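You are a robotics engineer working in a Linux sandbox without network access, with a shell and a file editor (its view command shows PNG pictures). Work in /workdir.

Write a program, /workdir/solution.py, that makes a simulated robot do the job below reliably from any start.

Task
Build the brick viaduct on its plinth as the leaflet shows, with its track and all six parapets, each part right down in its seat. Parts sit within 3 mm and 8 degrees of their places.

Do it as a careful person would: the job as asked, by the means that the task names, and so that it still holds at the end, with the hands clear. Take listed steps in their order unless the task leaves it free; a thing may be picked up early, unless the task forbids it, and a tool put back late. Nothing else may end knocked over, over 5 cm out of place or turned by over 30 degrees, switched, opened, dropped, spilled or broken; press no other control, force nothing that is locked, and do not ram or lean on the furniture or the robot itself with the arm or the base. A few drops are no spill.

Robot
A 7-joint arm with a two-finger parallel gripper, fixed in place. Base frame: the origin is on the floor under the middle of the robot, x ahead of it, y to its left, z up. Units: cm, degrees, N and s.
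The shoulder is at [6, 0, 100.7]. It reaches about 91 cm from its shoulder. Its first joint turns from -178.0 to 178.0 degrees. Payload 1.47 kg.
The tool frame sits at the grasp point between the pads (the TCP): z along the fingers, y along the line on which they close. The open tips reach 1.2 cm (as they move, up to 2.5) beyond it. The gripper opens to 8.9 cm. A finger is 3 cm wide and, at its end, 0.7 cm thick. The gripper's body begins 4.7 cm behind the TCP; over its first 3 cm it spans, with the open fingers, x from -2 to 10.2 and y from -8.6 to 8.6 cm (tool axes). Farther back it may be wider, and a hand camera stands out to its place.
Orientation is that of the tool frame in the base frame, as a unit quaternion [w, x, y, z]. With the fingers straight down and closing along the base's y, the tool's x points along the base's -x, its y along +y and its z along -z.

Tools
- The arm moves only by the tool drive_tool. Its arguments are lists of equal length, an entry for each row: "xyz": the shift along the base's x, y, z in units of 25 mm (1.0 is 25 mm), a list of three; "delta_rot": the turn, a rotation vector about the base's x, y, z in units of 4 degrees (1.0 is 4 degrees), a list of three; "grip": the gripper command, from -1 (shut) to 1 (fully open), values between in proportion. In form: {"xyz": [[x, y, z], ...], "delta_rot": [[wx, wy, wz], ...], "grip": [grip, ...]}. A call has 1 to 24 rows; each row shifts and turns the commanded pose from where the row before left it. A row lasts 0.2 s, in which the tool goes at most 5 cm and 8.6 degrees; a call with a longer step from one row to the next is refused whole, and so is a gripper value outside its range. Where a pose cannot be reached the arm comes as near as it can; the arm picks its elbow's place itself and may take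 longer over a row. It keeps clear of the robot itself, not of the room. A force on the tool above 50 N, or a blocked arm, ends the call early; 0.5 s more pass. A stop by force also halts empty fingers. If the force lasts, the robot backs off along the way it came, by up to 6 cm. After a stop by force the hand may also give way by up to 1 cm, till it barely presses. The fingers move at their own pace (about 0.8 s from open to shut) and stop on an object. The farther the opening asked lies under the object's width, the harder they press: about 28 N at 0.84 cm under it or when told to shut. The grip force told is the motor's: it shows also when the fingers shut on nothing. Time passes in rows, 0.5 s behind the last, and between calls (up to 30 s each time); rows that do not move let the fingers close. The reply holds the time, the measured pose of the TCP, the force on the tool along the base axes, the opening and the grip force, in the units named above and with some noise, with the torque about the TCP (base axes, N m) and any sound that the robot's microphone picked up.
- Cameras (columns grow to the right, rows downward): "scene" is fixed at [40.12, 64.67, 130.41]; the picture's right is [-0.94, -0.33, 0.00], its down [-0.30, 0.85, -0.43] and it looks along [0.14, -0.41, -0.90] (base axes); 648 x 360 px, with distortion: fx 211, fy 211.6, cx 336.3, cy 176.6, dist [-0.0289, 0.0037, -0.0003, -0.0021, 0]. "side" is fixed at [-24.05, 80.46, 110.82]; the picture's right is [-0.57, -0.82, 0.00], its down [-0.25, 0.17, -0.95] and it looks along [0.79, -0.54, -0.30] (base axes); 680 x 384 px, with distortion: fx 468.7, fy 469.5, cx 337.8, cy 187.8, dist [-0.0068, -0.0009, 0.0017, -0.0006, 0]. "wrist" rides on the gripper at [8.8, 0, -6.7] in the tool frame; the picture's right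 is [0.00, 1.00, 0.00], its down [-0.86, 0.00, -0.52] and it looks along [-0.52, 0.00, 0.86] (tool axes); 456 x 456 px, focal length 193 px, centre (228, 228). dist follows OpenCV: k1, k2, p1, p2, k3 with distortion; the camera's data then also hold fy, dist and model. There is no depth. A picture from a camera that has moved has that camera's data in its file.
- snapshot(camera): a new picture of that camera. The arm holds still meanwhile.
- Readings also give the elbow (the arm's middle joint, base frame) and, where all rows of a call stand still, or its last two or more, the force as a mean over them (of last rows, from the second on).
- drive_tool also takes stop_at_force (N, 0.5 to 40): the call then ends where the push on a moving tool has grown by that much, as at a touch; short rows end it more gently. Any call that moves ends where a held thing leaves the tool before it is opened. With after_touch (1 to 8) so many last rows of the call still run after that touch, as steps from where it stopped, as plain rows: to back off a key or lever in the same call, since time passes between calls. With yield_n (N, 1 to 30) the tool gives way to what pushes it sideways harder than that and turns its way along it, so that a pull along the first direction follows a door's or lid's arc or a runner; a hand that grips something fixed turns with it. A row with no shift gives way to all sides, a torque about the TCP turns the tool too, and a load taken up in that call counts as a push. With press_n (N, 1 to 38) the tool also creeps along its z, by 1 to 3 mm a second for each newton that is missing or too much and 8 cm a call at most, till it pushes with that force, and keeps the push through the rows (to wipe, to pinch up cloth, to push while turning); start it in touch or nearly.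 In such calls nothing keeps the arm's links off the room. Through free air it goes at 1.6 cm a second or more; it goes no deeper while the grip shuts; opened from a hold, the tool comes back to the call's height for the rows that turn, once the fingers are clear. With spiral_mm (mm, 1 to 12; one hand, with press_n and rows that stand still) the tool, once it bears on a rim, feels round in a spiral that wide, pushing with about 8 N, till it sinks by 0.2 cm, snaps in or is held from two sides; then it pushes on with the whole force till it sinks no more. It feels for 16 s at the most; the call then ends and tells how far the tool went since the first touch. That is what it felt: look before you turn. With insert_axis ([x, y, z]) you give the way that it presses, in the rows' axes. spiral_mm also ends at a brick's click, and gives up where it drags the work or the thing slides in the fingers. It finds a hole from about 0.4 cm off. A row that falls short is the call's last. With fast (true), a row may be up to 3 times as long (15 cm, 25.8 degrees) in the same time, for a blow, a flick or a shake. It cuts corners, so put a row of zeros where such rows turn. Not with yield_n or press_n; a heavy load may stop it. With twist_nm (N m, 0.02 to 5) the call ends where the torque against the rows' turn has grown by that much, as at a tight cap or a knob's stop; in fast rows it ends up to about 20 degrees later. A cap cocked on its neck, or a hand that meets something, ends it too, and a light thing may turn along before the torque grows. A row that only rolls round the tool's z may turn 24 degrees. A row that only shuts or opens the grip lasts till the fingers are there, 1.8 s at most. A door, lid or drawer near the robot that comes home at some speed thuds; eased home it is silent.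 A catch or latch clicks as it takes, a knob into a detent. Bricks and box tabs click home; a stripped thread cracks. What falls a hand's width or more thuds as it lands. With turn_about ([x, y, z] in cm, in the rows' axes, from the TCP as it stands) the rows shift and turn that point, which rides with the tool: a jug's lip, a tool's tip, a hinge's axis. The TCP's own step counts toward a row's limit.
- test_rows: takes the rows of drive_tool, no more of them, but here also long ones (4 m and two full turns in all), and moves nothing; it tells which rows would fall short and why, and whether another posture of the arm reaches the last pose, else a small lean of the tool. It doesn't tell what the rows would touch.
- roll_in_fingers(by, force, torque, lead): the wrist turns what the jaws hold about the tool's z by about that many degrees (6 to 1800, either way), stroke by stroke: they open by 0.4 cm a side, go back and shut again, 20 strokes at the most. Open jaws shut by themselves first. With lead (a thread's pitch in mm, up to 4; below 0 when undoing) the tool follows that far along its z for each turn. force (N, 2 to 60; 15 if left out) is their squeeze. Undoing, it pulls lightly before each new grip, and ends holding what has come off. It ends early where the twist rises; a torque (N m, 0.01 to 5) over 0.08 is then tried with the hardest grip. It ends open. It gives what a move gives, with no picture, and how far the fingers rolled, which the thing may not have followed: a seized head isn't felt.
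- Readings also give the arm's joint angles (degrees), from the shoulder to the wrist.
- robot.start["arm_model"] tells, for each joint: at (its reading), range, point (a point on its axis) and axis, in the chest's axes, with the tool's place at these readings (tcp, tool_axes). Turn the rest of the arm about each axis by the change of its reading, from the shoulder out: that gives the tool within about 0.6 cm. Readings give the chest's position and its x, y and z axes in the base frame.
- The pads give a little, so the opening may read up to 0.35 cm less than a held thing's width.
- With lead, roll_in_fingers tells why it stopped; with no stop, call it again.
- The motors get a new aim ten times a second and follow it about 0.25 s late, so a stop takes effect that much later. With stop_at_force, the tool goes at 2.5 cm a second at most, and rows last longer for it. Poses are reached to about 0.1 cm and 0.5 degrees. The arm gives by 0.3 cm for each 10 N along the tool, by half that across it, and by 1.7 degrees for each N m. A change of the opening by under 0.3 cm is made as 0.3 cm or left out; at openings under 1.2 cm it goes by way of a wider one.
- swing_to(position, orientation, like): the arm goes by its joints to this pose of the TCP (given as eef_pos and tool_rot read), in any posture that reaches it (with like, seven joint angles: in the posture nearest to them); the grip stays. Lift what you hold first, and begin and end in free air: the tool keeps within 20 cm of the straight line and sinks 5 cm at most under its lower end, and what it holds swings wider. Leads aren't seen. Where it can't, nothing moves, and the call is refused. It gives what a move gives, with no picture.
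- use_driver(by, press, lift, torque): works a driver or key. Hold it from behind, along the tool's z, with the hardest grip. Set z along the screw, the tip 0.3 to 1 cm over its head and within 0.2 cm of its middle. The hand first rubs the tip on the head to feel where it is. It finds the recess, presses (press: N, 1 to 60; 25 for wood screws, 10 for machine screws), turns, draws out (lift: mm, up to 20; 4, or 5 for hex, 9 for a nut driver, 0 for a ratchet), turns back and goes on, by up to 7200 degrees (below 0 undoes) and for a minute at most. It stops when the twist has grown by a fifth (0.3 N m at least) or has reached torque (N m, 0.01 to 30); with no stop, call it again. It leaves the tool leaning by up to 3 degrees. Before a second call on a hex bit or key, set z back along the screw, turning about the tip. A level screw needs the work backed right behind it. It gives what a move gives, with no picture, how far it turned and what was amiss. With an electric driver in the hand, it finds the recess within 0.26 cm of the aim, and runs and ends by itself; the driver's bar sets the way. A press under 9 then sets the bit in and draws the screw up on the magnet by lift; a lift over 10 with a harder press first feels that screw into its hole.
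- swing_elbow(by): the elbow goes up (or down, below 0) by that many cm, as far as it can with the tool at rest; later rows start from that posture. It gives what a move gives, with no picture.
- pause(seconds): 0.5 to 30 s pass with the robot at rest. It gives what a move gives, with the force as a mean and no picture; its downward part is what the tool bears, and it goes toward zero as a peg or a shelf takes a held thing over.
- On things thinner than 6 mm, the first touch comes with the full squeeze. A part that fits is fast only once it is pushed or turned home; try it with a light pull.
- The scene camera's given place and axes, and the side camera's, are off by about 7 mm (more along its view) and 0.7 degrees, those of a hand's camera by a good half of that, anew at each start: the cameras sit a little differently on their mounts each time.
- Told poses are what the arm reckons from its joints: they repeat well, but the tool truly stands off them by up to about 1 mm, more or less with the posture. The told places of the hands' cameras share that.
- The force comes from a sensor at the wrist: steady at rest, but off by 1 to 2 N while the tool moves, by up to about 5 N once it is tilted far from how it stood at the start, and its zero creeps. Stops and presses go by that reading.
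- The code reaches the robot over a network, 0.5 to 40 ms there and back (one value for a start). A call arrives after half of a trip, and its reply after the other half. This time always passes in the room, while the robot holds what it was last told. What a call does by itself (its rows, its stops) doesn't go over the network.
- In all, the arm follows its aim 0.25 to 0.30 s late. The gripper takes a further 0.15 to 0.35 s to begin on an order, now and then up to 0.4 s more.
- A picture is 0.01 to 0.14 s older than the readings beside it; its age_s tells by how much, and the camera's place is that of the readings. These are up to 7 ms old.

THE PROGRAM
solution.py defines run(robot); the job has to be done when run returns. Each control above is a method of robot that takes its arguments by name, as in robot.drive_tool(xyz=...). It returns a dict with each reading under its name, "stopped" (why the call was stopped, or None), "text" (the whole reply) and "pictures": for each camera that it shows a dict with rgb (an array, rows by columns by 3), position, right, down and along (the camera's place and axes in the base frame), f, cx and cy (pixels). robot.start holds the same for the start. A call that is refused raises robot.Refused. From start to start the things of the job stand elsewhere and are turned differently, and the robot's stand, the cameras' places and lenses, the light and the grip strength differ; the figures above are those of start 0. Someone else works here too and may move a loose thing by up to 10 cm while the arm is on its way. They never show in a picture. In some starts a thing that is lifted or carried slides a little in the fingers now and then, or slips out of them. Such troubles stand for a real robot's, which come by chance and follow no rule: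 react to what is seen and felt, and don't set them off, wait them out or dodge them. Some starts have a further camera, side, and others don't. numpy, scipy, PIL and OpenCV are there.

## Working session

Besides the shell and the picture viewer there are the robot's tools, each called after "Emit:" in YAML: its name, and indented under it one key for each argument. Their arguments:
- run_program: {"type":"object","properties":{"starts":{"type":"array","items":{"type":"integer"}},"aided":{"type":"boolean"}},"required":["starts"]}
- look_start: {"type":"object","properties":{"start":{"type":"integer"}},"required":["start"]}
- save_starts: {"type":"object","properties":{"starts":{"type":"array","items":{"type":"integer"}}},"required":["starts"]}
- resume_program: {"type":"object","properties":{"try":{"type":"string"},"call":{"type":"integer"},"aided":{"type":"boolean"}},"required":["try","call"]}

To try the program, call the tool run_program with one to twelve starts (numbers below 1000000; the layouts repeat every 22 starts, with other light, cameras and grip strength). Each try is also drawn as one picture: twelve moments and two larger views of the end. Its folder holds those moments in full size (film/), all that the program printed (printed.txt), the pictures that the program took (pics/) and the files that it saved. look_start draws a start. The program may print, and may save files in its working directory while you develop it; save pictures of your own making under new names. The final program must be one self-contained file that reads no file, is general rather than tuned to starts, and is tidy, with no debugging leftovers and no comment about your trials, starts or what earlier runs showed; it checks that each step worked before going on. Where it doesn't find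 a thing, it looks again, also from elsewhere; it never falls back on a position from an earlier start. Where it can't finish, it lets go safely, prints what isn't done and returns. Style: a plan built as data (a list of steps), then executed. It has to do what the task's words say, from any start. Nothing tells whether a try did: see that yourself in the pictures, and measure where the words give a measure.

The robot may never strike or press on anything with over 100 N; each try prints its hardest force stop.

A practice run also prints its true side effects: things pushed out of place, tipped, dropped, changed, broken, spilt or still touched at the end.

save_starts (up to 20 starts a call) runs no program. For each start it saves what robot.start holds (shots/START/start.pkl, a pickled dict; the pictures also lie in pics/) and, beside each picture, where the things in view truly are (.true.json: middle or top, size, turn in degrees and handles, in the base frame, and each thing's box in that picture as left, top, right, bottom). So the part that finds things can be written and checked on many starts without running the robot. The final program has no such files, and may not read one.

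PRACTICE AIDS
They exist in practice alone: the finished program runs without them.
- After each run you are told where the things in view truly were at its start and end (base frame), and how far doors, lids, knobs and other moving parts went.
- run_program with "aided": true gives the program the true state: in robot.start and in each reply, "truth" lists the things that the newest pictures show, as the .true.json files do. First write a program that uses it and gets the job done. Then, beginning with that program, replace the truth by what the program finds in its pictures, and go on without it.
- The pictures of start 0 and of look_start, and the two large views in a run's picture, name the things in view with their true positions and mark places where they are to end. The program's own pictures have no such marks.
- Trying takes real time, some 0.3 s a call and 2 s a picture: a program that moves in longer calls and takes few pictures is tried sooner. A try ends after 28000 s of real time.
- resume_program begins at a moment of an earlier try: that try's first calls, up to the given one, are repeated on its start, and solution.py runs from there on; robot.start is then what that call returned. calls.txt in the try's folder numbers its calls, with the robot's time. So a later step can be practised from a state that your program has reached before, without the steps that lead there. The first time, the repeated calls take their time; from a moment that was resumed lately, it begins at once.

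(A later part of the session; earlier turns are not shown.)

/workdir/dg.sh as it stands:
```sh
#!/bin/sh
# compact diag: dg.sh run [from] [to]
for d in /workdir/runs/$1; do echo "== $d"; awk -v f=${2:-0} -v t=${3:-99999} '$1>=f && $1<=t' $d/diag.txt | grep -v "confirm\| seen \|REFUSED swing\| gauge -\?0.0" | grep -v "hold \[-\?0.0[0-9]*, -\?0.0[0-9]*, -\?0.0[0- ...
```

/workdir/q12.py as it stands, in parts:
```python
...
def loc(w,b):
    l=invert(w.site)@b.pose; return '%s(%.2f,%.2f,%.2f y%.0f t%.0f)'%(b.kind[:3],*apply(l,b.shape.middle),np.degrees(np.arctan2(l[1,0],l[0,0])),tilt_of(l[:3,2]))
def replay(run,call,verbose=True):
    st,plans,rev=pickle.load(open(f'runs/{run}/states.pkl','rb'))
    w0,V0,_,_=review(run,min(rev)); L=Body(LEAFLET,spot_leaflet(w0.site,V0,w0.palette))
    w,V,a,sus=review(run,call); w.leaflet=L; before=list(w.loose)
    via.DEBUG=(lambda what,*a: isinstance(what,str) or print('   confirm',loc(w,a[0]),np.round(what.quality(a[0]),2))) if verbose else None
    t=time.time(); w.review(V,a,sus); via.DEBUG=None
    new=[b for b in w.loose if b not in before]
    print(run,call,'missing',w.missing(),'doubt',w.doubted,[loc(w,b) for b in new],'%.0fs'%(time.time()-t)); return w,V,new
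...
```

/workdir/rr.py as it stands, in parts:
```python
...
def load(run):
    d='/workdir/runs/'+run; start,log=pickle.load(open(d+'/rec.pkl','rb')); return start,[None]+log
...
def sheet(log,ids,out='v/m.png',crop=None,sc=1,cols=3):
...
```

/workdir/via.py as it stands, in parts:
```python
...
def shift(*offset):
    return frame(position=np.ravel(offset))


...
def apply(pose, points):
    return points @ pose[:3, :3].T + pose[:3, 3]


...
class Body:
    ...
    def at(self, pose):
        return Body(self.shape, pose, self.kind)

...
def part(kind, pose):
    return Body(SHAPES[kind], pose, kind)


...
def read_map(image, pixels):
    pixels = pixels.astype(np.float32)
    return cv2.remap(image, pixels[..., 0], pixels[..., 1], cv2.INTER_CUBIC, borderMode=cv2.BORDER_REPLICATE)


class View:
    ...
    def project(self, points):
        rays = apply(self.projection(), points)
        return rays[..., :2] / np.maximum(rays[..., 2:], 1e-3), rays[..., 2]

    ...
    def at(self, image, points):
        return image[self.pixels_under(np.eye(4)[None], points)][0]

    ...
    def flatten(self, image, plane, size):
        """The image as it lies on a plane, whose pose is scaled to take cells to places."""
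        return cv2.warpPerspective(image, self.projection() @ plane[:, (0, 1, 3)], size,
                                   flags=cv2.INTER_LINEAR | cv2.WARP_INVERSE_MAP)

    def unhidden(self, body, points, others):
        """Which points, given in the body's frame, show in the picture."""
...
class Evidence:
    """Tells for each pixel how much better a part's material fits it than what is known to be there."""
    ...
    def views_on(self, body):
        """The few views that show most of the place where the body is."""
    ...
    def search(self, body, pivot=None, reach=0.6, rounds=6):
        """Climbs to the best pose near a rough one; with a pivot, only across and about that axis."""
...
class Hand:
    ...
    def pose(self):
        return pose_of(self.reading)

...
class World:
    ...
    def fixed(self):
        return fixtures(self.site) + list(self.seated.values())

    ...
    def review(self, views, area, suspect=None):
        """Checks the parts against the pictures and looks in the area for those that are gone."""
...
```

View /workdir/v/m.png

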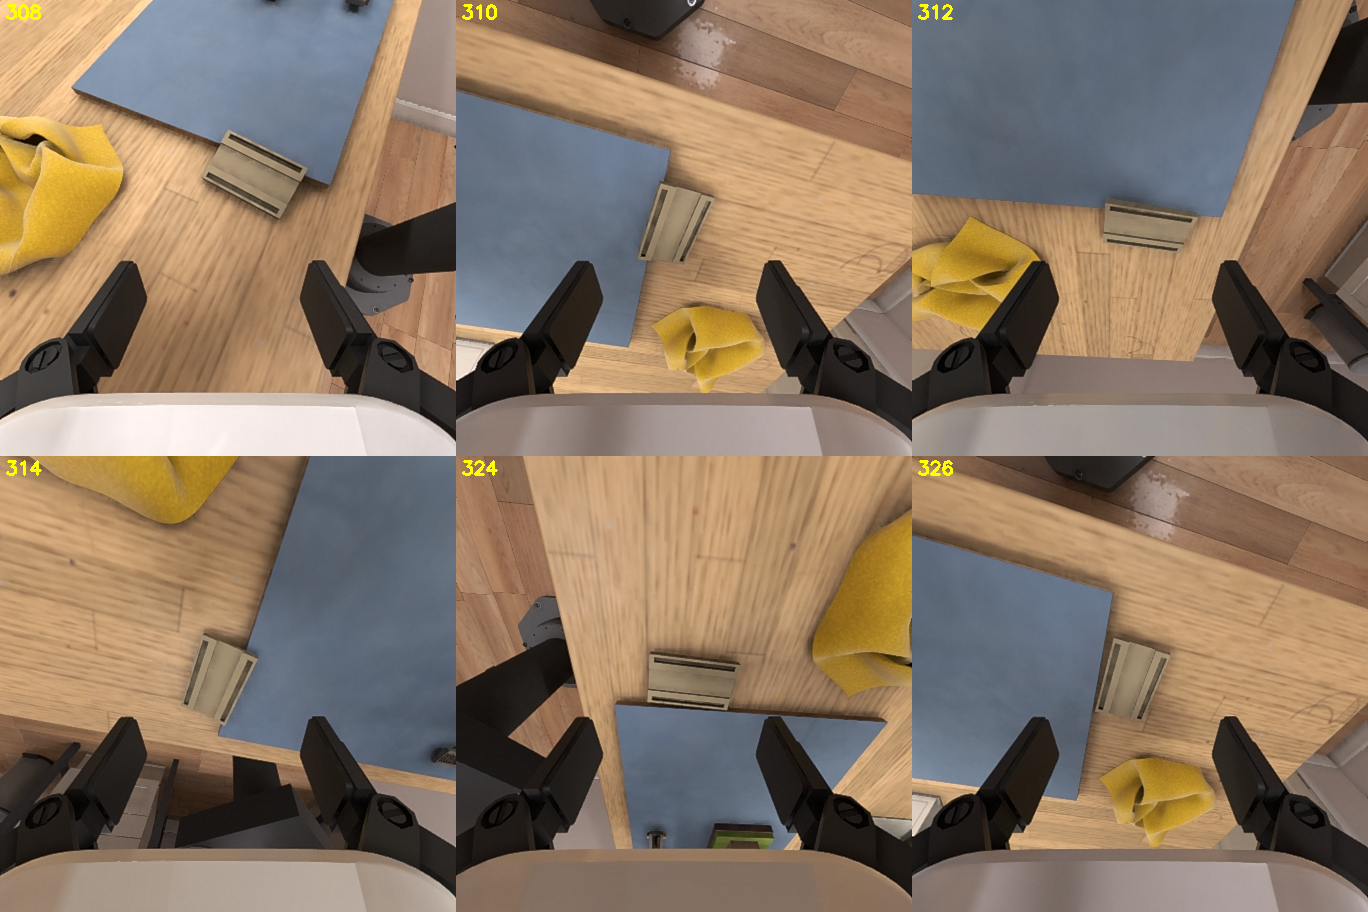

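```bash
cd /workdir; python - <<'E'
import rr
s,log=rr.load('026_start8')
rr.sheet(log,[322,324,326,328,342,374],sc=1)
E
./dg.sh 026_start8 315 430; grep -n "confirm" runs/026_start8/diag.txt | awk '$2>=315 && $2<=430' | cut -c1-150; python rr.py 026_start8 339-346 365-373| cut -c1-200;  python rr.py 026_start122 555-562 | cut -c1-200
```

```text
== /workdir/runs/026_start8
 319 518 STOP the held thing left the tool; the commanded pose is now the measured one
 319 518 !! a track has left the fingers
 329 533 P tra(-4.3,0.16,13.22 y1 t174) None
 329 533 !! the track can be neither grasped nor pushed
 338 553 P tra(-4.3,0.12,13.49 y1 t7) tra(-33.00,0.50,0.57 y-59 t7) cost 10.1 w2.8 o4.6 t0>0 sq0
 345 563 !! the fingers missed a track
 356 581 P tra(-4.3,0.09,13.22 y-0 t173) None
 356 581 !! the track can be neither grasped nor pushed
 365 595 P tra(-4.3,0.06,13.49 y-0 t7) drag [9.5,9.5] t0
 388 640 judge dec(-0.0,0.07,12.55 y180 t0) 0 [0.01] e[-0.15,0.18,-0.02] t0
 392 646 judge dec(-9.0,0.09,12.55 y0 t0) 0 [0.02] e[-0.19,0.1,-0.02] t0
 396 652 judge dec(9.0,0.06,12.55 y-0 t0) 0 [0.02] e[-0.06,0.17,-0.02] t0
 396 652 P tra(-2.0,10.24,0.40 y1 t0) seat cost 2.9 w2.5 o4.3 t0>0 sq1
 413 676 insert [0,0] gap 0.31 seat [-0.03,0.03]
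 426 699 judge tra(-6.8,0.06,13.30 y0 t0) 0 [-0.04,-0.02] e[-0.05,0.08,0.02] t0
 426 699 P tra(-8.4,-15.50,1.10 y0 t0) seat cost 5.1 w2.5 o4.3 t20>20 sq1
104: 329  533    confirm tra(-4.39,0.16,13.22 y1 t174) [0.87, 0.8, 123.55] e[-0.04,0.08,-0.15] t7
117: 338  553    confirm tra(-4.39,0.12,13.49 y1 t7) [0.88, 0.67, 126.43] e[-0.03,0.03,0.11] t7
131: 356  581    confirm tra(-4.33,0.09,13.22 y-0 t173) [0.88, 0.83, 124.52] e[0.03,0.0,-0.15] t8
144: 365  595    confirm tra(-4.34,0.06,13.49 y-0 t7) [0.89, 0.65, 125.6] e[0.01,-0.02,0.11] t8
156: 383  628    confirm tra(4.66,10.79,11.98 y2 t116) [-0.58, 0.42, 85.55] 
157: 383  628    confirm tra(-2.02,10.24,0.40 y1 t0) [0.58, 0.65, 132.16] e[-0.07,-0.15,0.02] t0
339 drive d[0.0, 0.0, 0.0] n1 g4.63  t556 [51.29, -12.25, 100.81] w 4.68 0.0 F [0.4, 0.0, 0.2]  
340 swing  t558 [49.63, -15.06, 94.97] w 4.68 0.0 F [0.4, -0.1, 0.2]  
341 snapshot
342 drive d[0.01, 0.04, 0.0] n1 g4.63  t559 [49.7, -14.98, 95.03] w 4.68 0.1 F [0.4, 0.1, -0.3]  
343 drive d[-0.05, -0.05, -0.02] n1 g4.63  t559 [49.63, -15.09, 95.03] w 4.68 0.0 F [0.3, 0.3, -0.3]  
344 drive d[0.0, 0.0, -4.0] n10 g4.63 5 t562 [49.63, -15.08, 91.0] w 4.68 0.0 F [0.9, 0.3, 0.1]  
345 drive d[0.0, 0.0, 0.0] n1 g1.20  t563 [49.93, -15.09, 91.58] w 1.53 10.0 F [2.5, 0.1, 7.6]  
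346 drive d[0.0, 0.0, 0.0] n1 g2.73  t566 [49.95, -15.06, 91.74] w 2.76 0.1 F [0.2, 0.1, -0.2]  

365 snapshot
366 drive d[0.0, 0.0, 0.0] n1 g0.00  t598 [45.11, -16.61, 100.79] w 0.0 21.1 F [0.4, 0.3, -0.2]  
367 swing  t604 [49.59, -15.11, 94.53] w 0.0 21.0 F [0.2, 0.2, 0.0]  
368 drive d[0.0, 0.0, -1.89] n7 g0.00 2.5 t606 [49.63, -15.11, 92.66] w 0.0 20.5 F [0.4, 0.2, 0.0]  
369 drive d[0.0, 0.0, -2.0] n17 g0.00 2.5 t609 [49.65, -15.12, 91.53] w 0.0 21.1 F [0.1, 0.2, 1.0] stopped in row 13: the force o 
370 drive d[0.0, 0.0, -0.2] n1 g0.00  t610 [49.67, -15.13, 91.5] w 0.0 21.2 F [0.3, -0.2, 3.1]  
371 drive d[8.19, -8.18, 0.0] n24 g0.00 15 t615 [57.8, -23.27, 88.07] w 0.0 21.4 F [0.7, 0.0, -0.1]  
372 drive d[1.36, -1.36, 0.0] n4 g0.00 15 t616 [59.14, -24.7, 86.98] w 0.0 21.2 F [0.3, 0.0, -0.2]  
373 drive d[0.0, 0.0, 5.0] n2 g0.00  t617 [59.05, -24.62, 91.95] w 0.0 20.9 F [0.7, 0.3, -0.5]  

555 drive d[0.0, 0.0, 0.0] n1 g0.00  t891 [80.58, -7.67, 83.57] w 0.0 22.9 F [0.5, 0.3, 0.5]  
556 swing  t893 [83.54, -14.26, 80.15] w 0.0 22.6 F [0.4, 0.2, 0.2]  
557 drive d[0.0, 0.0, -2.0] n7 g0.00 2.5 t895 [83.55, -14.25, 78.11] w 0.0 23.1 F [0.1, 0.2, 0.5]  
558 drive d[0.0, 0.0, -2.0] n17 g0.00 2.5 t898 [83.57, -14.27, 76.91] w 0.0 22.6 F [-0.2, 0.3, 1.4] stopped in row 14: the force o 
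559 drive d[0.0, 0.0, -0.2] n1 g0.00  t899 [83.6, -14.26, 76.9] w 0.0 23.0 F [-0.6, 0.5, 3.1]  
560 drive d[-6.01, -10.39, 0.0] n24 g0.00 15 t905 [77.7, -24.46, 76.87] w 0.0 22.8 F [0.9, 2.3, 6.0]  
561 drive d[-0.75, -1.3, 0.0] n3 g0.00 15 t906 [76.92, -25.76, 76.86] w 0.0 22.3 F [0.9, 2.1, 6.4]  
562 drive d[0.0, 0.0, 5.0] n2 g0.00  t907 [76.78, -25.87, 81.42] w 0.0 22.5 F [0.1, 0.1, 0.2]  
```

View /workdir/v/m.png

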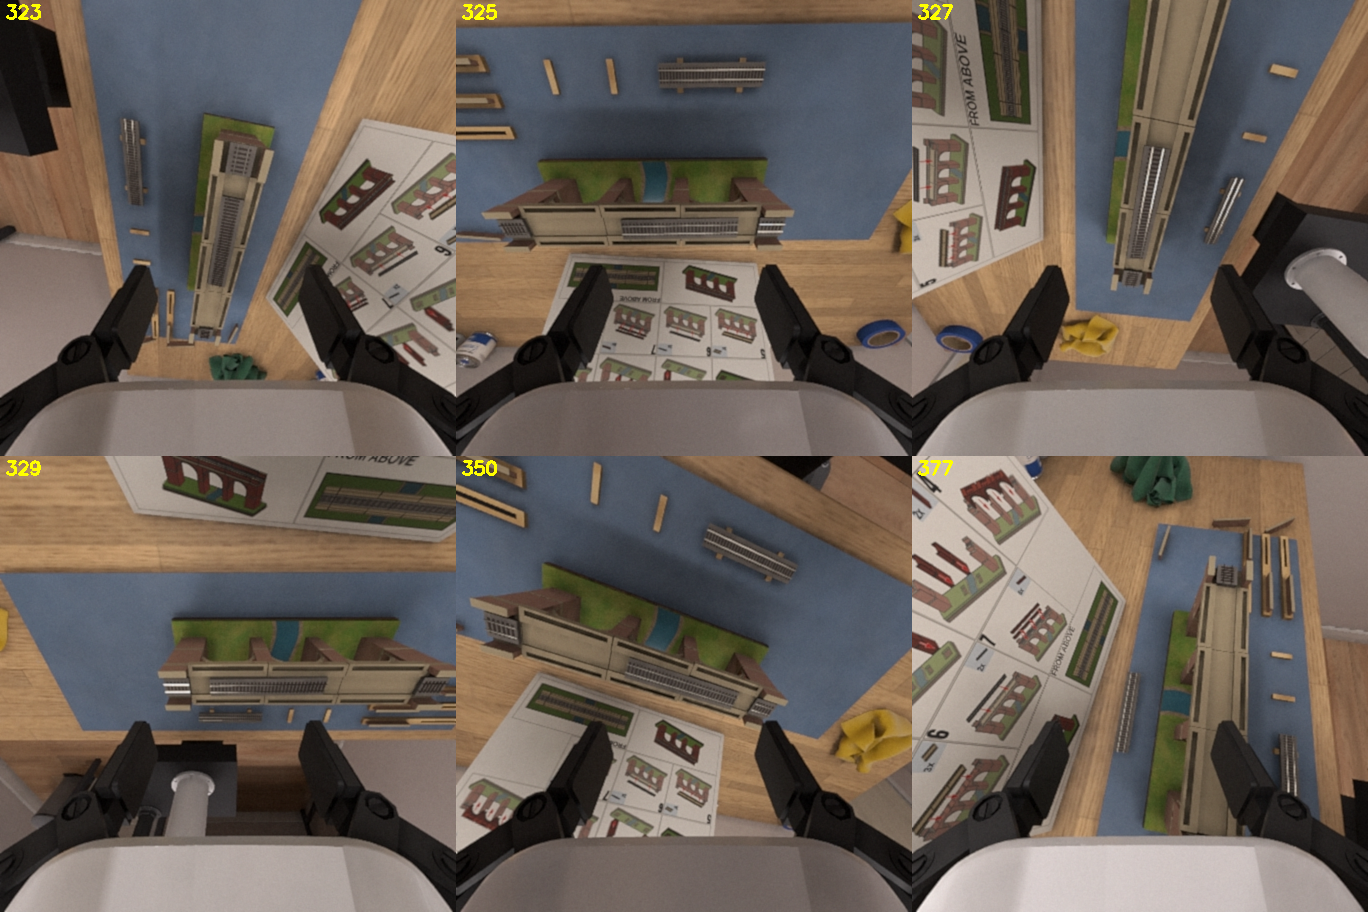

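```bash
cd /workdir; grep -h "confirm tra\|PLAN.* tra" runs/02[2-6]*/diag.txt | grep -v " t0)" | awk '{print}' | head -5; for d in runs/02[2-6]*; do grep -H "confirm tra" $d/diag.txt | grep "e\[" | grep -v "\] t0$" | cut -c6-140; done | head -40
```

```text
 901 1378    confirm tra(6.69,-0.41,13.49 y-0 t7) [0.76, 0.85, 98.73] e[-0.02,0.05,-0.05] t9
 901 1378 PLAN right track tra(6.69,-0.41,13.49 y-0 t7) tra(-33.00,-14.50,0.57 y-45 t7) cost 10.0 w2.6 o4.4 t0>0 sq0
  44   67    confirm tra(8.52,-15.50,0.91 y-0 t178) [0.65, 0.71, 159.09] e[-0.03,0.05,-0.21] t0
 329  533    confirm tra(-4.39,0.16,13.22 y1 t174) [0.87, 0.8, 123.55] e[-0.04,0.08,-0.15] t7
 329  533 PLAN left track tra(-4.39,0.16,13.22 y1 t174) None
025_start11/diag.txt: 901 1378    confirm tra(6.69,-0.41,13.49 y-0 t7) [0.76, 0.85, 98.73] e[-0.02,0.05,-0.05] t9
026_start8/diag.txt: 329  533    confirm tra(-4.39,0.16,13.22 y1 t174) [0.87, 0.8, 123.55] e[-0.04,0.08,-0.15] t7
026_start8/diag.txt: 338  553    confirm tra(-4.39,0.12,13.49 y1 t7) [0.88, 0.67, 126.43] e[-0.03,0.03,0.11] t7
026_start8/diag.txt: 356  581    confirm tra(-4.33,0.09,13.22 y-0 t173) [0.88, 0.83, 124.52] e[0.03,0.0,-0.15] t8
026_start8/diag.txt: 365  595    confirm tra(-4.34,0.06,13.49 y-0 t7) [0.89, 0.65, 125.6] e[0.01,-0.02,0.11] t8
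```

```bash
cd /workdir; cat q12.py q16.py reg.py; grep -h "insert" runs/02[1-6]*/diag.txt | wc -l
```

```text
"""replay reviews: q12.py run call..."""
from q6 import *
import via
def loc(w,b):
    l=invert(w.site)@b.pose; return '%s(%.2f,%.2f,%.2f y%.0f t%.0f)'%(b.kind[:3],*apply(l,b.shape.middle),np.degrees(np.arctan2(l[1,0],l[0,0])),tilt_of(l[:3,2]))
def replay(run,call,verbose=True):
    st,plans,rev=pickle.load(open(f'runs/{run}/states.pkl','rb'))
    w0,V0,_,_=review(run,min(rev)); L=Body(LEAFLET,spot_leaflet(w0.site,V0,w0.palette))
    w,V,a,sus=review(run,call); w.leaflet=L; before=list(w.loose)
    via.DEBUG=(lambda what,*a: isinstance(what,str) or print('   confirm',loc(w,a[0]),np.round(what.quality(a[0]),2))) if verbose else None
    t=time.time(); w.review(V,a,sus); via.DEBUG=None
    new=[b for b in w.loose if b not in before]
    print(run,call,'missing',w.missing(),'doubt',w.doubted,[loc(w,b) for b in new],'%.0fs'%(time.time()-t)); return w,V,new
def show(w,t):
    if t is None: return None
    if isinstance(t,Drag): return loc(w,t.body)+' drag %s t%d'%((t.move@w.site[:3,:3]).round(1)[:2],tilt_of(-t.tool[:3,2]))
    return loc(w,t.body)+' -> '+('seat' if t.seats else loc(w,t.body.at(t.goal)))+' cost %.1f w%.1f o%.1f t%d sq%d'%(t.cost,t.grasp.width,t.opening,tilt_of(-(t.body.pose@t.grasp.pose)[:3,2]),t.grasp.square)
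if __name__=='__main__':
    for c in sys.argv[2:]:
        w,V,new=replay(sys.argv[1],int(c))
        for b in new:
            step=next((s for s in w.open_steps() if s.kind==b.kind),None)
            if step: print('  plan',show(w,Planner(w).choose(b,w.site@step.place,FITS[b.kind].proud)))
"""replay a recorded plan: q16.py run call"""
from q12 import *
def plan(run,call):
    st,plans,rev=pickle.load(open(f'runs/{run}/states.pkl','rb')); s=plans[call]
    r=R(); r.start=st; w=World(Hand(r),PLAN); w.site,w.mount,w.palette=s['site'],s['mount'],s['palette']; w.leaflet=Body(LEAFLET,s.get('leaflet',leaflet_at(w.site,0,14,0)))
    w.loose=[part(k,p) for k,p in s['loose']]; w.seated={n:part(k,p) for n,(k,p) in s['seated'].items()}
    b=next(b for b in w.loose if np.allclose(b.pose,s['body'][1])); step=next(p for p in PLAN if p.name==s['step']); return w,b,step
if __name__=='__main__':
  for c in sys.argv[2:]:
    w,b,step=plan(sys.argv[1],int(c)); P=Planner(w); print(step.name,[loc(w,o) for o in w.loose if np.linalg.norm(o.middle-b.middle)<15])
    print(' ->',show(w,P.choose(b,w.site@step.place,FITS[step.kind].proud)))
"""replay every recorded review; reg.py tag runs..  -> m/reg_tag_run.pkl ; prints differences from the record"""
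from q12 import *
import glob,os
def one(run):
    st,plans,rev=pickle.load(open(f'runs/{run}/states.pkl','rb')); start,log=rr.load(run); out={}; L=None; T=time.time()
    for n,call in enumerate(sorted(rev)):
        s=rev[call]; r=R(); r.start=st; w=World(Hand(r),PLAN); w.site,w.mount,w.palette=s['site'],s['mount'],s['palette']
        w.loose=[part(k,p) for k,p in s['loose']]; w.seated={n:part(k,p) for n,(k,p) in s['seated'].items()}
        if (run,call) in SKIP or call>UPTO.get(run,1e9): continue
        V=[]
        for i in s['views']:
            j=i-1
            while isinstance(log[j][2],str) or log[j][0]=='snapshot': j-=1
            V.append(wrist_view(rr.pic(log[i][2]),log[j][2],w.mount))
        if L is None: L=Body(LEAFLET,spot_leaflet(w.site,V,w.palette))
        w.leaflet=L; sus=s['suspect'] and next((b for b in w.loose if np.allclose(b.pose,s['suspect'][1])),None)
        w.review(V,s['area'],sus); old=[part(k,p) for k,p in s.get('after',[])]
        same=lambda a,b:a.kind==b.kind and min(map(a.distance,b.ways_round()))<0.6
        plus=[loc(w,b) for b in w.loose if not any(same(b,o) for o in old)]; minus=[loc(w,o) for o in old if not any(same(o,b) for b in w.loose)]
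        if plus or minus or w.doubted: print(run[:3]+run[9:],call,len(V),'+',*plus,'-',*minus,*(['doubt',w.doubted] if w.doubted else []),flush=True)
    print('==',run,len(rev),'%.0fs'%(time.time()-T),flush=True)
SKIP=set(); UPTO={'024_start119':270,'024_start110':400,'025_start5':380}
for run in sys.argv[1:]: one(run)
397
```

```bash
cd /workdir; for d in runs/02[2-6]*; do grep -H "confirm tra" $d/diag.txt | grep -v "y-\?[01] t0)\|y-\?180 t0)" | awk '{ if ($(NF-1) ~ /^e/ || $0 ~ /\[0\.[4-9]/) print}' | cut -c6-130; done | head -40; cat q6.py
```

```text
025_start11/diag.txt: 828 1265    confirm tra(-8.47,-15.52,1.10 y-2 t0) [0.78, 0.84, 97.02] e[-0.03,0.06,-0.03] t0
025_start11/diag.txt: 901 1378    confirm tra(6.69,-0.41,13.49 y-0 t7) [0.76, 0.85, 98.73] e[-0.02,0.05,-0.05] t9
025_start16/diag.txt:  44   67    confirm tra(8.52,-15.50,0.91 y-0 t178) [0.65, 0.71, 159.09] e[-0.03,0.05,-0.21] t0
026_start8/diag.txt: 329  533    confirm tra(-4.39,0.16,13.22 y1 t174) [0.87, 0.8, 123.55] e[-0.04,0.08,-0.15] t7
026_start8/diag.txt: 338  553    confirm tra(-4.39,0.12,13.49 y1 t7) [0.88, 0.67, 126.43] e[-0.03,0.03,0.11] t7
026_start8/diag.txt: 356  581    confirm tra(-4.33,0.09,13.22 y-0 t173) [0.88, 0.83, 124.52] e[0.03,0.0,-0.15] t8
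026_start8/diag.txt: 365  595    confirm tra(-4.34,0.06,13.49 y-0 t7) [0.89, 0.65, 125.6] e[0.01,-0.02,0.11] t8
import pickle,sys
from t12 import *
import rr
def review(run,call):
    st,plans,rev=pickle.load(open(f'runs/{run}/states.pkl','rb')); start,log=rr.load(run); s=rev[call]
    r=R(); r.start=st; w=World(Hand(r),PLAN); w.site,w.mount,w.palette=s['site'],s['mount'],s['palette']; w.leaflet=Body(LEAFLET,s.get("leaflet",leaflet_at(w.site,0,14,0)))
    w.loose=[part(k,p) for k,p in s['loose']]; w.seated={n:part(k,p) for n,(k,p) in s['seated'].items()}
    V=[]
    for i in s['views']:
        j=i-1
        while isinstance(log[j][2],str) or log[j][0]=='snapshot': j-=1
        V.append(wrist_view(rr.pic(log[i][2]),log[j][2],w.mount))
    sus=s['suspect'] and next((b for b in w.loose if np.allclose(b.pose,s['suspect'][1])),None)
    return w,V,s['area'],sus
if __name__=='__main__':
    w,V,a,sus=review(sys.argv[1],int(sys.argv[2])); w.review(V,a,sus)
    b=min(w.loose,key=lambda b:np.linalg.norm(b.middle-sus.middle)); print(where(w,b),apply(invert(w.site),b.middle),tilt_of(b.pose[:3,2]))
    d=Planner(w).to_drag(b); print(d and (apply(invert(w.site),d.tool[:3,3]),d.move@w.site[:3,:3],tilt_of(-d.tool[:3,2])))
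    w.loose=[b]; d=Planner(w).to_drag(b); print(d and (apply(invert(w.site),d.tool[:3,3]),d.move@w.site[:3,:3],tilt_of(-d.tool[:3,2])))
```

```bash
cd /workdir; cat > q18.py <<'E'
from q12 import *
def flat(w,v,b,z):
    plane=b.pose@shift(-8,-2.5,z)@np.diag([0.04,0.04,1,1])
    return v.flatten((v.tone**2-8).astype(np.float32),plane,(400,125))
def stat(v,b,z,known=()):
    pts=np.array([(x,y,z) for x in np.arange(-6,6.01,0.1) for y in (-0.75,-0.2,0.2,0.75)])
    seen=v.unhidden(b,pts+0.3*Z*np.sign(z-0.3),known)
    t=read_map(v.tone,v.project(apply(b.pose,pts))[0][None])[0].mean(1).reshape(-1,4)
    return np.abs(np.diff(t,axis=0)).mean(),seen.mean()
if __name__=='__main__':
  rows=[]
  for run,call in [('026_start8',329),('024_start110',int(sys.argv[1])),('025_start16',44),('025_start11',901)]:
    w,V,new=replay(run,call,False)
    for b in [b for b in (new or w.loose) if b.kind=='track'][:1]:
        e=Evidence(w,V,w.fixed()); vs=e.views_on(b)[:4]
        z=0.57 if b.pose[2,2]>0 else 0
        ims=[flat(w,v,b,z) for v in vs]; ims+=[0*ims[0]]*(4-len(ims)); rows.append(np.hstack(ims)); print(loc(w,b),[np.round(stat(v,b,z),2) for v in vs])
  cv2.imwrite('v/m.png',np.vstack(rows)[...,::-1].clip(0,255))
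E
grep -n "MISSING\|left the" runs/024_start110/diag.txt | head -8; python - <<'E'
import pickle
st,plans,rev=pickle.load(open('/workdir/runs/024_start110/states.pkl','rb')); print([(k,len(v['views'])) for k,v in rev.items()])
E
```

```text
136: 363  592 STOP the held thing left the tool; the commanded pose is now the measured one
137: 363  592 !! a track has left the fingers
148: 371  604 MISSING ['track']
159: 395  638 MISSING ['track']
177: 470  748 MISSING ['track']
188: 507  802 MISSING ['track']
199: 544  859 MISSING ['track']
210: 581  908 MISSING ['track']
[(38, 15), (205, 3), (233, 3), (311, 3), (328, 3), (371, 3), (395, 12), (470, 12), (507, 12), (544, 12), (581, 12), (618, 12), (653, 12), (688, 12), (723, 12), (758, 12), (794, 12), (834, 12), (869, 12), (908, 12)]
```

```bash
cd /workdir; python q18.py 395
```

```text
026_start8 329 missing [] doubt set() ['tra(-4.39,0.16,13.22 y1 t174)'] 2s
tra(-4.39,0.16,13.22 y1 t174) [array([0.22, 1.  ]), array([0.22, 1.  ]), array([0.14, 1.  ]), array([0.21, 1.  ])]
024_start110 395 missing [] doubt set() ['tra(-8.00,15.41,-0.80 y-3 t0)'] 7s
tra(-8.00,15.41,-0.80 y-3 t0) [array([0.05, 1.  ]), array([0.07, 0.85]), array([0.05, 0.08]), array([0.14, 0.19])]
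025_start16 44 missing [] doubt set() ['dec(-22.50,-12.11,0.60 y88 t0)', 'dec(-30.54,-14.00,0.60 y90 t0)', 'abu(-38.49,6.48,6.46 y0 t0)', 'arc(25.50,6.49,2.40 y0 t0)', 'tra(-8.47,-15.47,1.10 y-0 t0)', 'abu(-30.54,6.49,6.45 y-0 t0)', 'arc(41.91,-3.60,1.87 y155 t9)', 'dec(-43.88,-19.53,0.37 y115 t19)', 'arc(41.98,8.73,1.86 y67 t9)', 'pie(-35.80,-3.68,5.45 y45 t0)', 'tra(8.49,-15.51,1.10 y-0 t0)', 'pie(-26.04,-2.28,5.45 y54 t0)', 'par(24.80,-1.30,0.85 y48 t0)', 'par(34.29,-1.39,0.85 y67 t0)', 'par(25.56,-17.00,1.15 y-0 t0)', 'par(37.37,-13.03,1.15 y-0 t0)', 'par(37.38,-17.01,1.15 y0 t0)', 'par(37.41,-9.01,1.15 y0 t0)'] 55s
tra(-8.47,-15.47,1.10 y-0 t0) [array([0.4, 1. ]), array([0.19, 0.99]), array([0.13, 1.  ]), array([0.07, 1.  ])]
025_start11 901 missing [] doubt set() ['tra(6.69,-0.41,13.49 y-0 t7)'] 2s
tra(6.69,-0.41,13.49 y-0 t7) [array([0.73, 1.  ]), array([0.71, 1.  ]), array([0.88, 1.  ])][ WARN:0@72.274] global loadsave.cpp:1063 imwrite_ Unsupported depth image for selected encoder is fallbacked to CV_8U.
```

View /workdir/v/m.png

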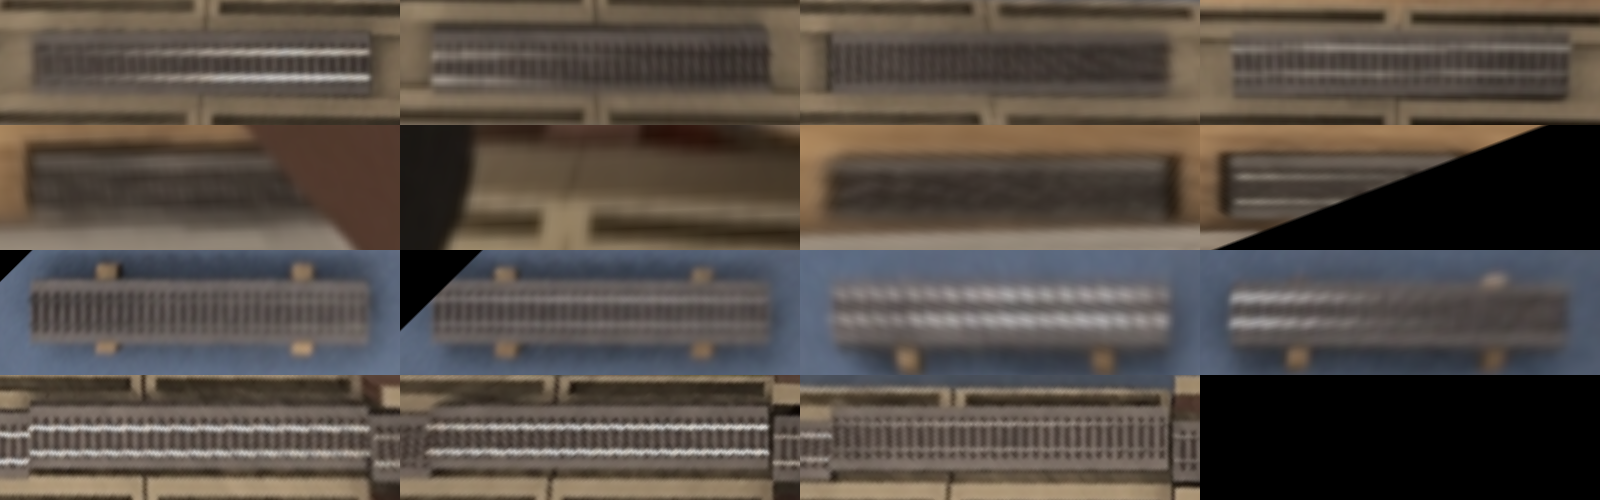

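```bash
cd /workdir; cat > q19.py <<'E'
from q12 import *
def busy(e,b,half,z):
    pts=np.array([(x,y,z) for x in np.linspace(-half,half,20) for y in (-0.6,-0.3,0,0.3,0.6)]); out=[]
    for v in e.views_on(b):
        s=v.unhidden(b,pts+0.3*Z*np.sign(z-0.3),[k for k in e.known if k is not b])
        if s.sum()>30: out.append(np.abs(v.at(v.grain,apply(b.pose,pts[s]))).mean())
    return np.round(out,2)
for run in ['026_start8','026_start0','026_start17','026_start122','026_start9','025_start16','024_start110']:
    st,plans,rev=pickle.load(open(f'runs/{run}/states.pkl','rb'))
    for call in [min(rev)]+[329]*(run=='026_start8'):
        w,V,a,sus=review(run,call); bs=[part(k,p) for k,p in rev[call]['after']]; e=Evidence(w,V,w.fixed()+bs,grounded=False)
        for b in [b for b in bs if b.kind=='track'][:2]: print(run,call,'track',busy(e,b,6,0.57 if b.pose[2,2]>0 else 0))
        for b in [b for b in bs+w.fixed() if b.kind=='deck'][:1]: print(run,call,'   deck',busy(e,b,3.8,0.95))
E
python q19.py
```

```text
026_start8 42 track [0.24 0.51 0.77 0.4  0.53 0.46]
026_start8 42 track [0.32 0.31 0.36 0.45 0.82 0.52]
026_start8 42    deck [0.07 0.08 0.06 0.08 0.05 0.21]
026_start8 329 track [0.67 0.36 0.83 0.45]
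026_start8 329 track [0.59 0.4  0.38 0.51]
026_start8 329    deck []
026_start0 42 track [0.4  0.58 0.41 0.76 0.71 0.48]
026_start0 42 track [0.44 0.3  0.31 0.36 0.48 0.39]
026_start0 42    deck [0.06 0.1  0.1  0.11 0.06 0.09]
026_start17 43 track [0.52 0.23 0.46 0.72 0.43 0.44]
026_start17 43 track [0.26 0.21 0.39 0.79 0.42 0.46]
026_start17 43    deck [0.06 0.06 0.09 0.07 0.06 0.06]
026_start122 43 track [0.42 0.56 0.4  0.72 0.37 0.75]
026_start122 43 track [0.44 0.36 0.35 0.36 0.58 0.87]
026_start122 43    deck [0.1  0.06 0.1  0.1  0.05 0.08]
026_start9 43 track [0.38 0.22 0.46 0.71 0.48 0.48]
026_start9 43 track [0.32 0.23 0.37 0.77 0.38 0.54]
026_start9 43    deck [0.07 0.09 0.16 0.11 0.08 0.06]
025_start16 44 track [0.41 0.55 0.74 0.48 0.6  0.49]
025_start16 44 track [0.25 0.25 0.35 0.83 0.42 0.49]
025_start16 44    deck [0.08 0.08 0.12 0.08 0.1  0.11]
024_start110 38 track [0.31 0.31 0.53 0.74 0.41 0.46]
024_start110 38 track [0.31 0.3  0.33 0.39 0.86 0.33]
024_start110 38    deck [0.06 0.09 0.06 0.1  0.08 0.08]
```

```bash
cd /workdir; cat > q20.py <<'E'
import re,glob,numpy as np,sys,collections
N={'abu':([-14.5,14.5],[0]),'pie':([-4.5,4.5],[0]),'arc':([-9,0,9],[0]),'dec':([-9,0,9],[0]),'tra':([-6.75,6.75],[0]),'par':([-9,0,9],[-2.3,2.3])}
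D=collections.defaultdict(list)
for f in sorted(sum((glob.glob('runs/%s*/diag.txt'%p) for p in sys.argv[1:]),[])):
    for l in open(f):
        m=re.search(r'judge (\w+)\((.*?),(.*?),(.*?) y.*?\) 0 \[(.*?)\](?: e\[(.*?)\])?',l)
        if not m or np.abs(np.array(m[5].split(','),float)).max()>0.15: continue
        x,y=float(m[2]),float(m[3]); nx,ny=N[m[1]]; x0=min(nx,key=lambda a:abs(a-x)); d=np.array([x-x0,y-min(ny,key=lambda a:abs(a-y))])
        e=np.array(m[6].split(','),float)[:2] if m[6] else np.full(2,np.nan); s=np.array([np.sign(x0) or 1,1])
        D[m[1]].append(np.r_[d*s,(d-e)*s])
        if np.hypot(*d)>0.22 or np.hypot(*(d-e))>0.24: print(f[5:-9],l.strip()[:90])
for k,v in D.items():
    v=np.array(v); print(k,len(v),'seen mean',np.nanmean(v[:,:2],0).round(2),'sd',np.nanstd(v[:,:2],0).round(2),'true mean',np.nanmean(v[:,2:],0).round(2),'sd',np.nanstd(v[:,2:],0).round(2),'max',np.nanmax(np.hypot(v[:,2],v[:,3])).round(2))
E
python q20.py 025 026; ls start0 start0/pics; ls shots/100 shots/100/pics; python -c "
import json;d=json.load(open('/workdir/shots/100/pics/000_scene.true.json'));print(str(d)[:1500])"
```

```text
abu 28 seen mean [0.01 0.02] sd [0.03 0.03] true mean [-0.01  0.02] sd [0.05 0.05] max 0.13
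pie 26 seen mean [0.   0.01] sd [0.06 0.03] true mean [0.02 0.03] sd [0.05 0.04] max 0.12
arc 43 seen mean [-0.    0.03] sd [0.04 0.03] true mean [0.02 0.04] sd [0.05 0.05] max 0.16
dec 39 seen mean [0.02 0.05] sd [0.06 0.05] true mean [0.02 0.05] sd [0.06 0.07] max 0.19
tra 32 seen mean [0.04 0.07] sd [0.05 0.04] true mean [0.03 0.06] sd [0.05 0.05] max 0.2
par 78 seen mean [0.   0.06] sd [0.05 0.06] true mean [0.01 0.07] sd [0.07 0.07] max 0.2
start0:
pics

start0/pics:
000_scene.json
000_scene.png
000_side.json
000_side.png
000_wrist.json
000_wrist.png
shots/100:
pics
start.pkl

shots/100/pics:
000_scene.json
000_scene.png
000_scene.true.json
000_side.json
000_side.png
000_side.true.json
000_wrist.json
000_wrist.png
000_wrist.true.json
{'time_s': 0.0, 'things': [{'name': 'viaduct abutment', 'centre': [39.0, 37.9, 81.6], 'size': [4.0, 5.2, 12.9], 'yaw': -54.0, 'tilt': 0, 'foot_top_z': [75.2, 88.1], 'box': [300, 234, 326, 264]}, {'name': 'viaduct pier', 'centre': [32.5, 44.7, 80.6], 'size': [2.0, 4.9, 10.9], 'yaw': -137.0, 'tilt': 0, 'foot_top_z': [75.2, 86.1], 'box': [308, 274, 321, 305]}, {'name': 'viaduct track', 'centre': [38.9, 16.3, 76.3], 'size': [13.5, 2.5, 0.8], 'yaw': -45.0, 'tilt': 0, 'foot_top_z': [75.9, 76.7], 'box': [360, 180, 374, 222]}, {'name': 'viaduct abutment', 'centre': [38.9, 47.4, 81.6], 'size': [4.0, 5.2, 12.9], 'yaw': -45.0, 'tilt': 0, 'foot_top_z': [75.2, 88.1], 'box': [269, 265, 301, 294]}, {'name': 'viaduct pier', 'centre': [45.5, 43.2, 80.6], 'size': [2.0, 4.9, 10.9], 'yaw': -140.0, 'tilt': 0, 'foot_top_z': [75.2, 86.1], 'box': [272, 231, 289, 264]}, {'name': 'viaduct track', 'centre': [50.9, 4.2, 76.3], 'size': [13.5, 2.5, 0.8], 'yaw': -45.0, 'tilt': 0, 'foot_top_z': [75.9, 76.7], 'box': [354, 138, 366, 172]}, {'name': 'viaduct arch', 'centre':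 [78.5, 7.8, 77.6], 'size': [8.3, 4.0, 4.8], 'yaw': -45.0, 'tilt': 0, 'foot_top_z': [75.2, 80.0], 'box': [287, 104, 300, 130]}, {'name': 'deck slab', 'centre': [28.8, 50.7, 75.8], 'size': [8.9, 5.6, 1.2], 'yaw': -139.0, 'tilt': 0, 'foot_top_z': [75.2, 76.4], 'box': [290, 312, 329, 339]}, {'name': 'parapet wall', 'centre': [61.9, -8.9, 76.4], 'size': [8.8, 0.6, 1.7], 'yaw': -45.0, 'tilt': 0, 'foot_top_z': [75.5, 77.2], 'box': [356, 106, 361,
```

```bash
cd /workdir; python -c "
import json
for c in ('scene','side'):
    d=json.load(open('start0/pics/000_%s.json'%c));print(str(d)[:600])"; cat ed.py; grep -n "arch" runs/02[1-6]*/diag.txt | head -0; python - <<'E'
import re,glob,collections,numpy as np
G=collections.defaultdict(list)
for f in sorted(glob.glob('/workdir/runs/02[1-6]*/diag.txt')):
    k=None
    for l in open(f):
        m=re.search(r'PLAN .*? (\w{3})\(',l)
        if m: k=m[1]
        m=re.search(r'insert \[(\d), (\d)\] gap (\S+)',l)
        if m and abs(float(m[3]))>0.25: G[k].append('%s:%s%s=%s'%(f[14:17]+'_'+f[23:-9],m[1],m[2],m[3]))
for k,v in G.items(): print(k,' '.join(v))
E
```

```text
{'position': [40.12, 64.67, 130.41], 'right': [-0.9447, -0.328, 0.0], 'down': [-0.296, 0.8524, -0.4311], 'along': [0.1414, -0.4073, -0.9023], 'f': 211.0, 'cx': 336.3, 'cy': 176.6, 'fy': 211.6, 'dist': [-0.0289, 0.0037, -0.0003, -0.0021, 0], 'model': 'radial', 'age_s': 0.103}
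{'position': [-24.05, 80.46, 110.82], 'right': [-0.5669, -0.8238, 0.0], 'down': [-0.2478, 0.1706, -0.9537], 'along': [0.7856, -0.5407, -0.3009], 'f': 468.7, 'cx': 337.8, 'cy': 187.8, 'fy': 469.5, 'dist': [-0.0068, -0.0009, 0.0017, -0.0006, 0], 'model': 'radial', 'age_s': 0.111}
def sub(f,a,b):
    f='/workdir/src/'+f; s=open(f).read(); assert s.count(a)==1,(f,a,s.count(a)); open(f,'w').write(s.replace(a,b))
def between(f,a,b,new):
    """replace from the start of a up to the start of b"""
    f='/workdir/src/'+f; s=open(f).read(); assert s.count(a)==1,(f,a,s.count(a)); i=s.index(a); j=s.index(b,i+1) if b else len(s); open(f,'w').write(s[:i]+new+s[j:])
dec 021_42:00=0.34 024_111:00=1.91 024_111:10=1.88 024_111:20=1.89 024_123:00=1.9 024_123:10=1.9 024_123:20=1.89 024_123:30=1.9 024_123:40=1.93 024_123:50=1.94 025_11:00=0.51 025_16:00=0.54 025_16:01=1.87 025_16:11=1.89 025_16:21=1.85 025_5:00=0.47 026_122:00=0.49 026_122:01=0.52 026_122:02=0.49 026_122:03=1.91
abu 024_110:00=0.68 024_119:00=0.42 024_119:01=0.41 024_119:00=1.55 024_119:01=0.82 024_119:02=1.62 024_119:03=1.62 024_119:04=1.6 024_119:05=1.55 024_119:06=1.57 024_119:07=1.62 024_119:08=1.6 024_119:09=1.62 024_119:00=0.62 024_119:01=0.74 024_119:02=0.69 024_119:03=0.74 024_119:04=0.66 025_16:00=0.77
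pie 024_111:00=0.68 024_119:00=1.34 025_11:00=0.67 025_11:01=0.72 025_11:02=0.61 025_11:03=0.76 025_11:04=0.78 025_5:00=0.74 026_17:00=1.76 026_17:01=1.74 026_17:02=1.77 026_17:03=1.82 026_17:04=1.76 026_17:05=0.44 026_6:00=0.58
par 024_111:00=0.92 024_111:10=0.75 024_111:11=0.73 024_111:12=0.64 024_111:13=0.57 024_111:14=0.56 025_7:00=0.32 026_0:00=0.42 026_0:01=0.4 026_0:02=0.4 026_17:00=0.64 026_17:01=0.62 026_17:02=0.6 026_8:00=0.44 026_8:00=0.34
arc 024_123:00=0.35 025_11:00=0.43 025_16:00=0.56 025_16:00=4.83 025_16:01=0.31 026_17:00=0.58 026_17:01=0.81 026_17:02=0.8 026_17:03=0.83 026_17:04=0.79 026_17:05=0.79 026_17:06=0.84 026_17:07=5.5 026_17:08=5.49 026_17:09=0.8 026_9:00=0.26
tra 026_122:00=0.34 026_8:00=0.31 026_8:00=0.31
```

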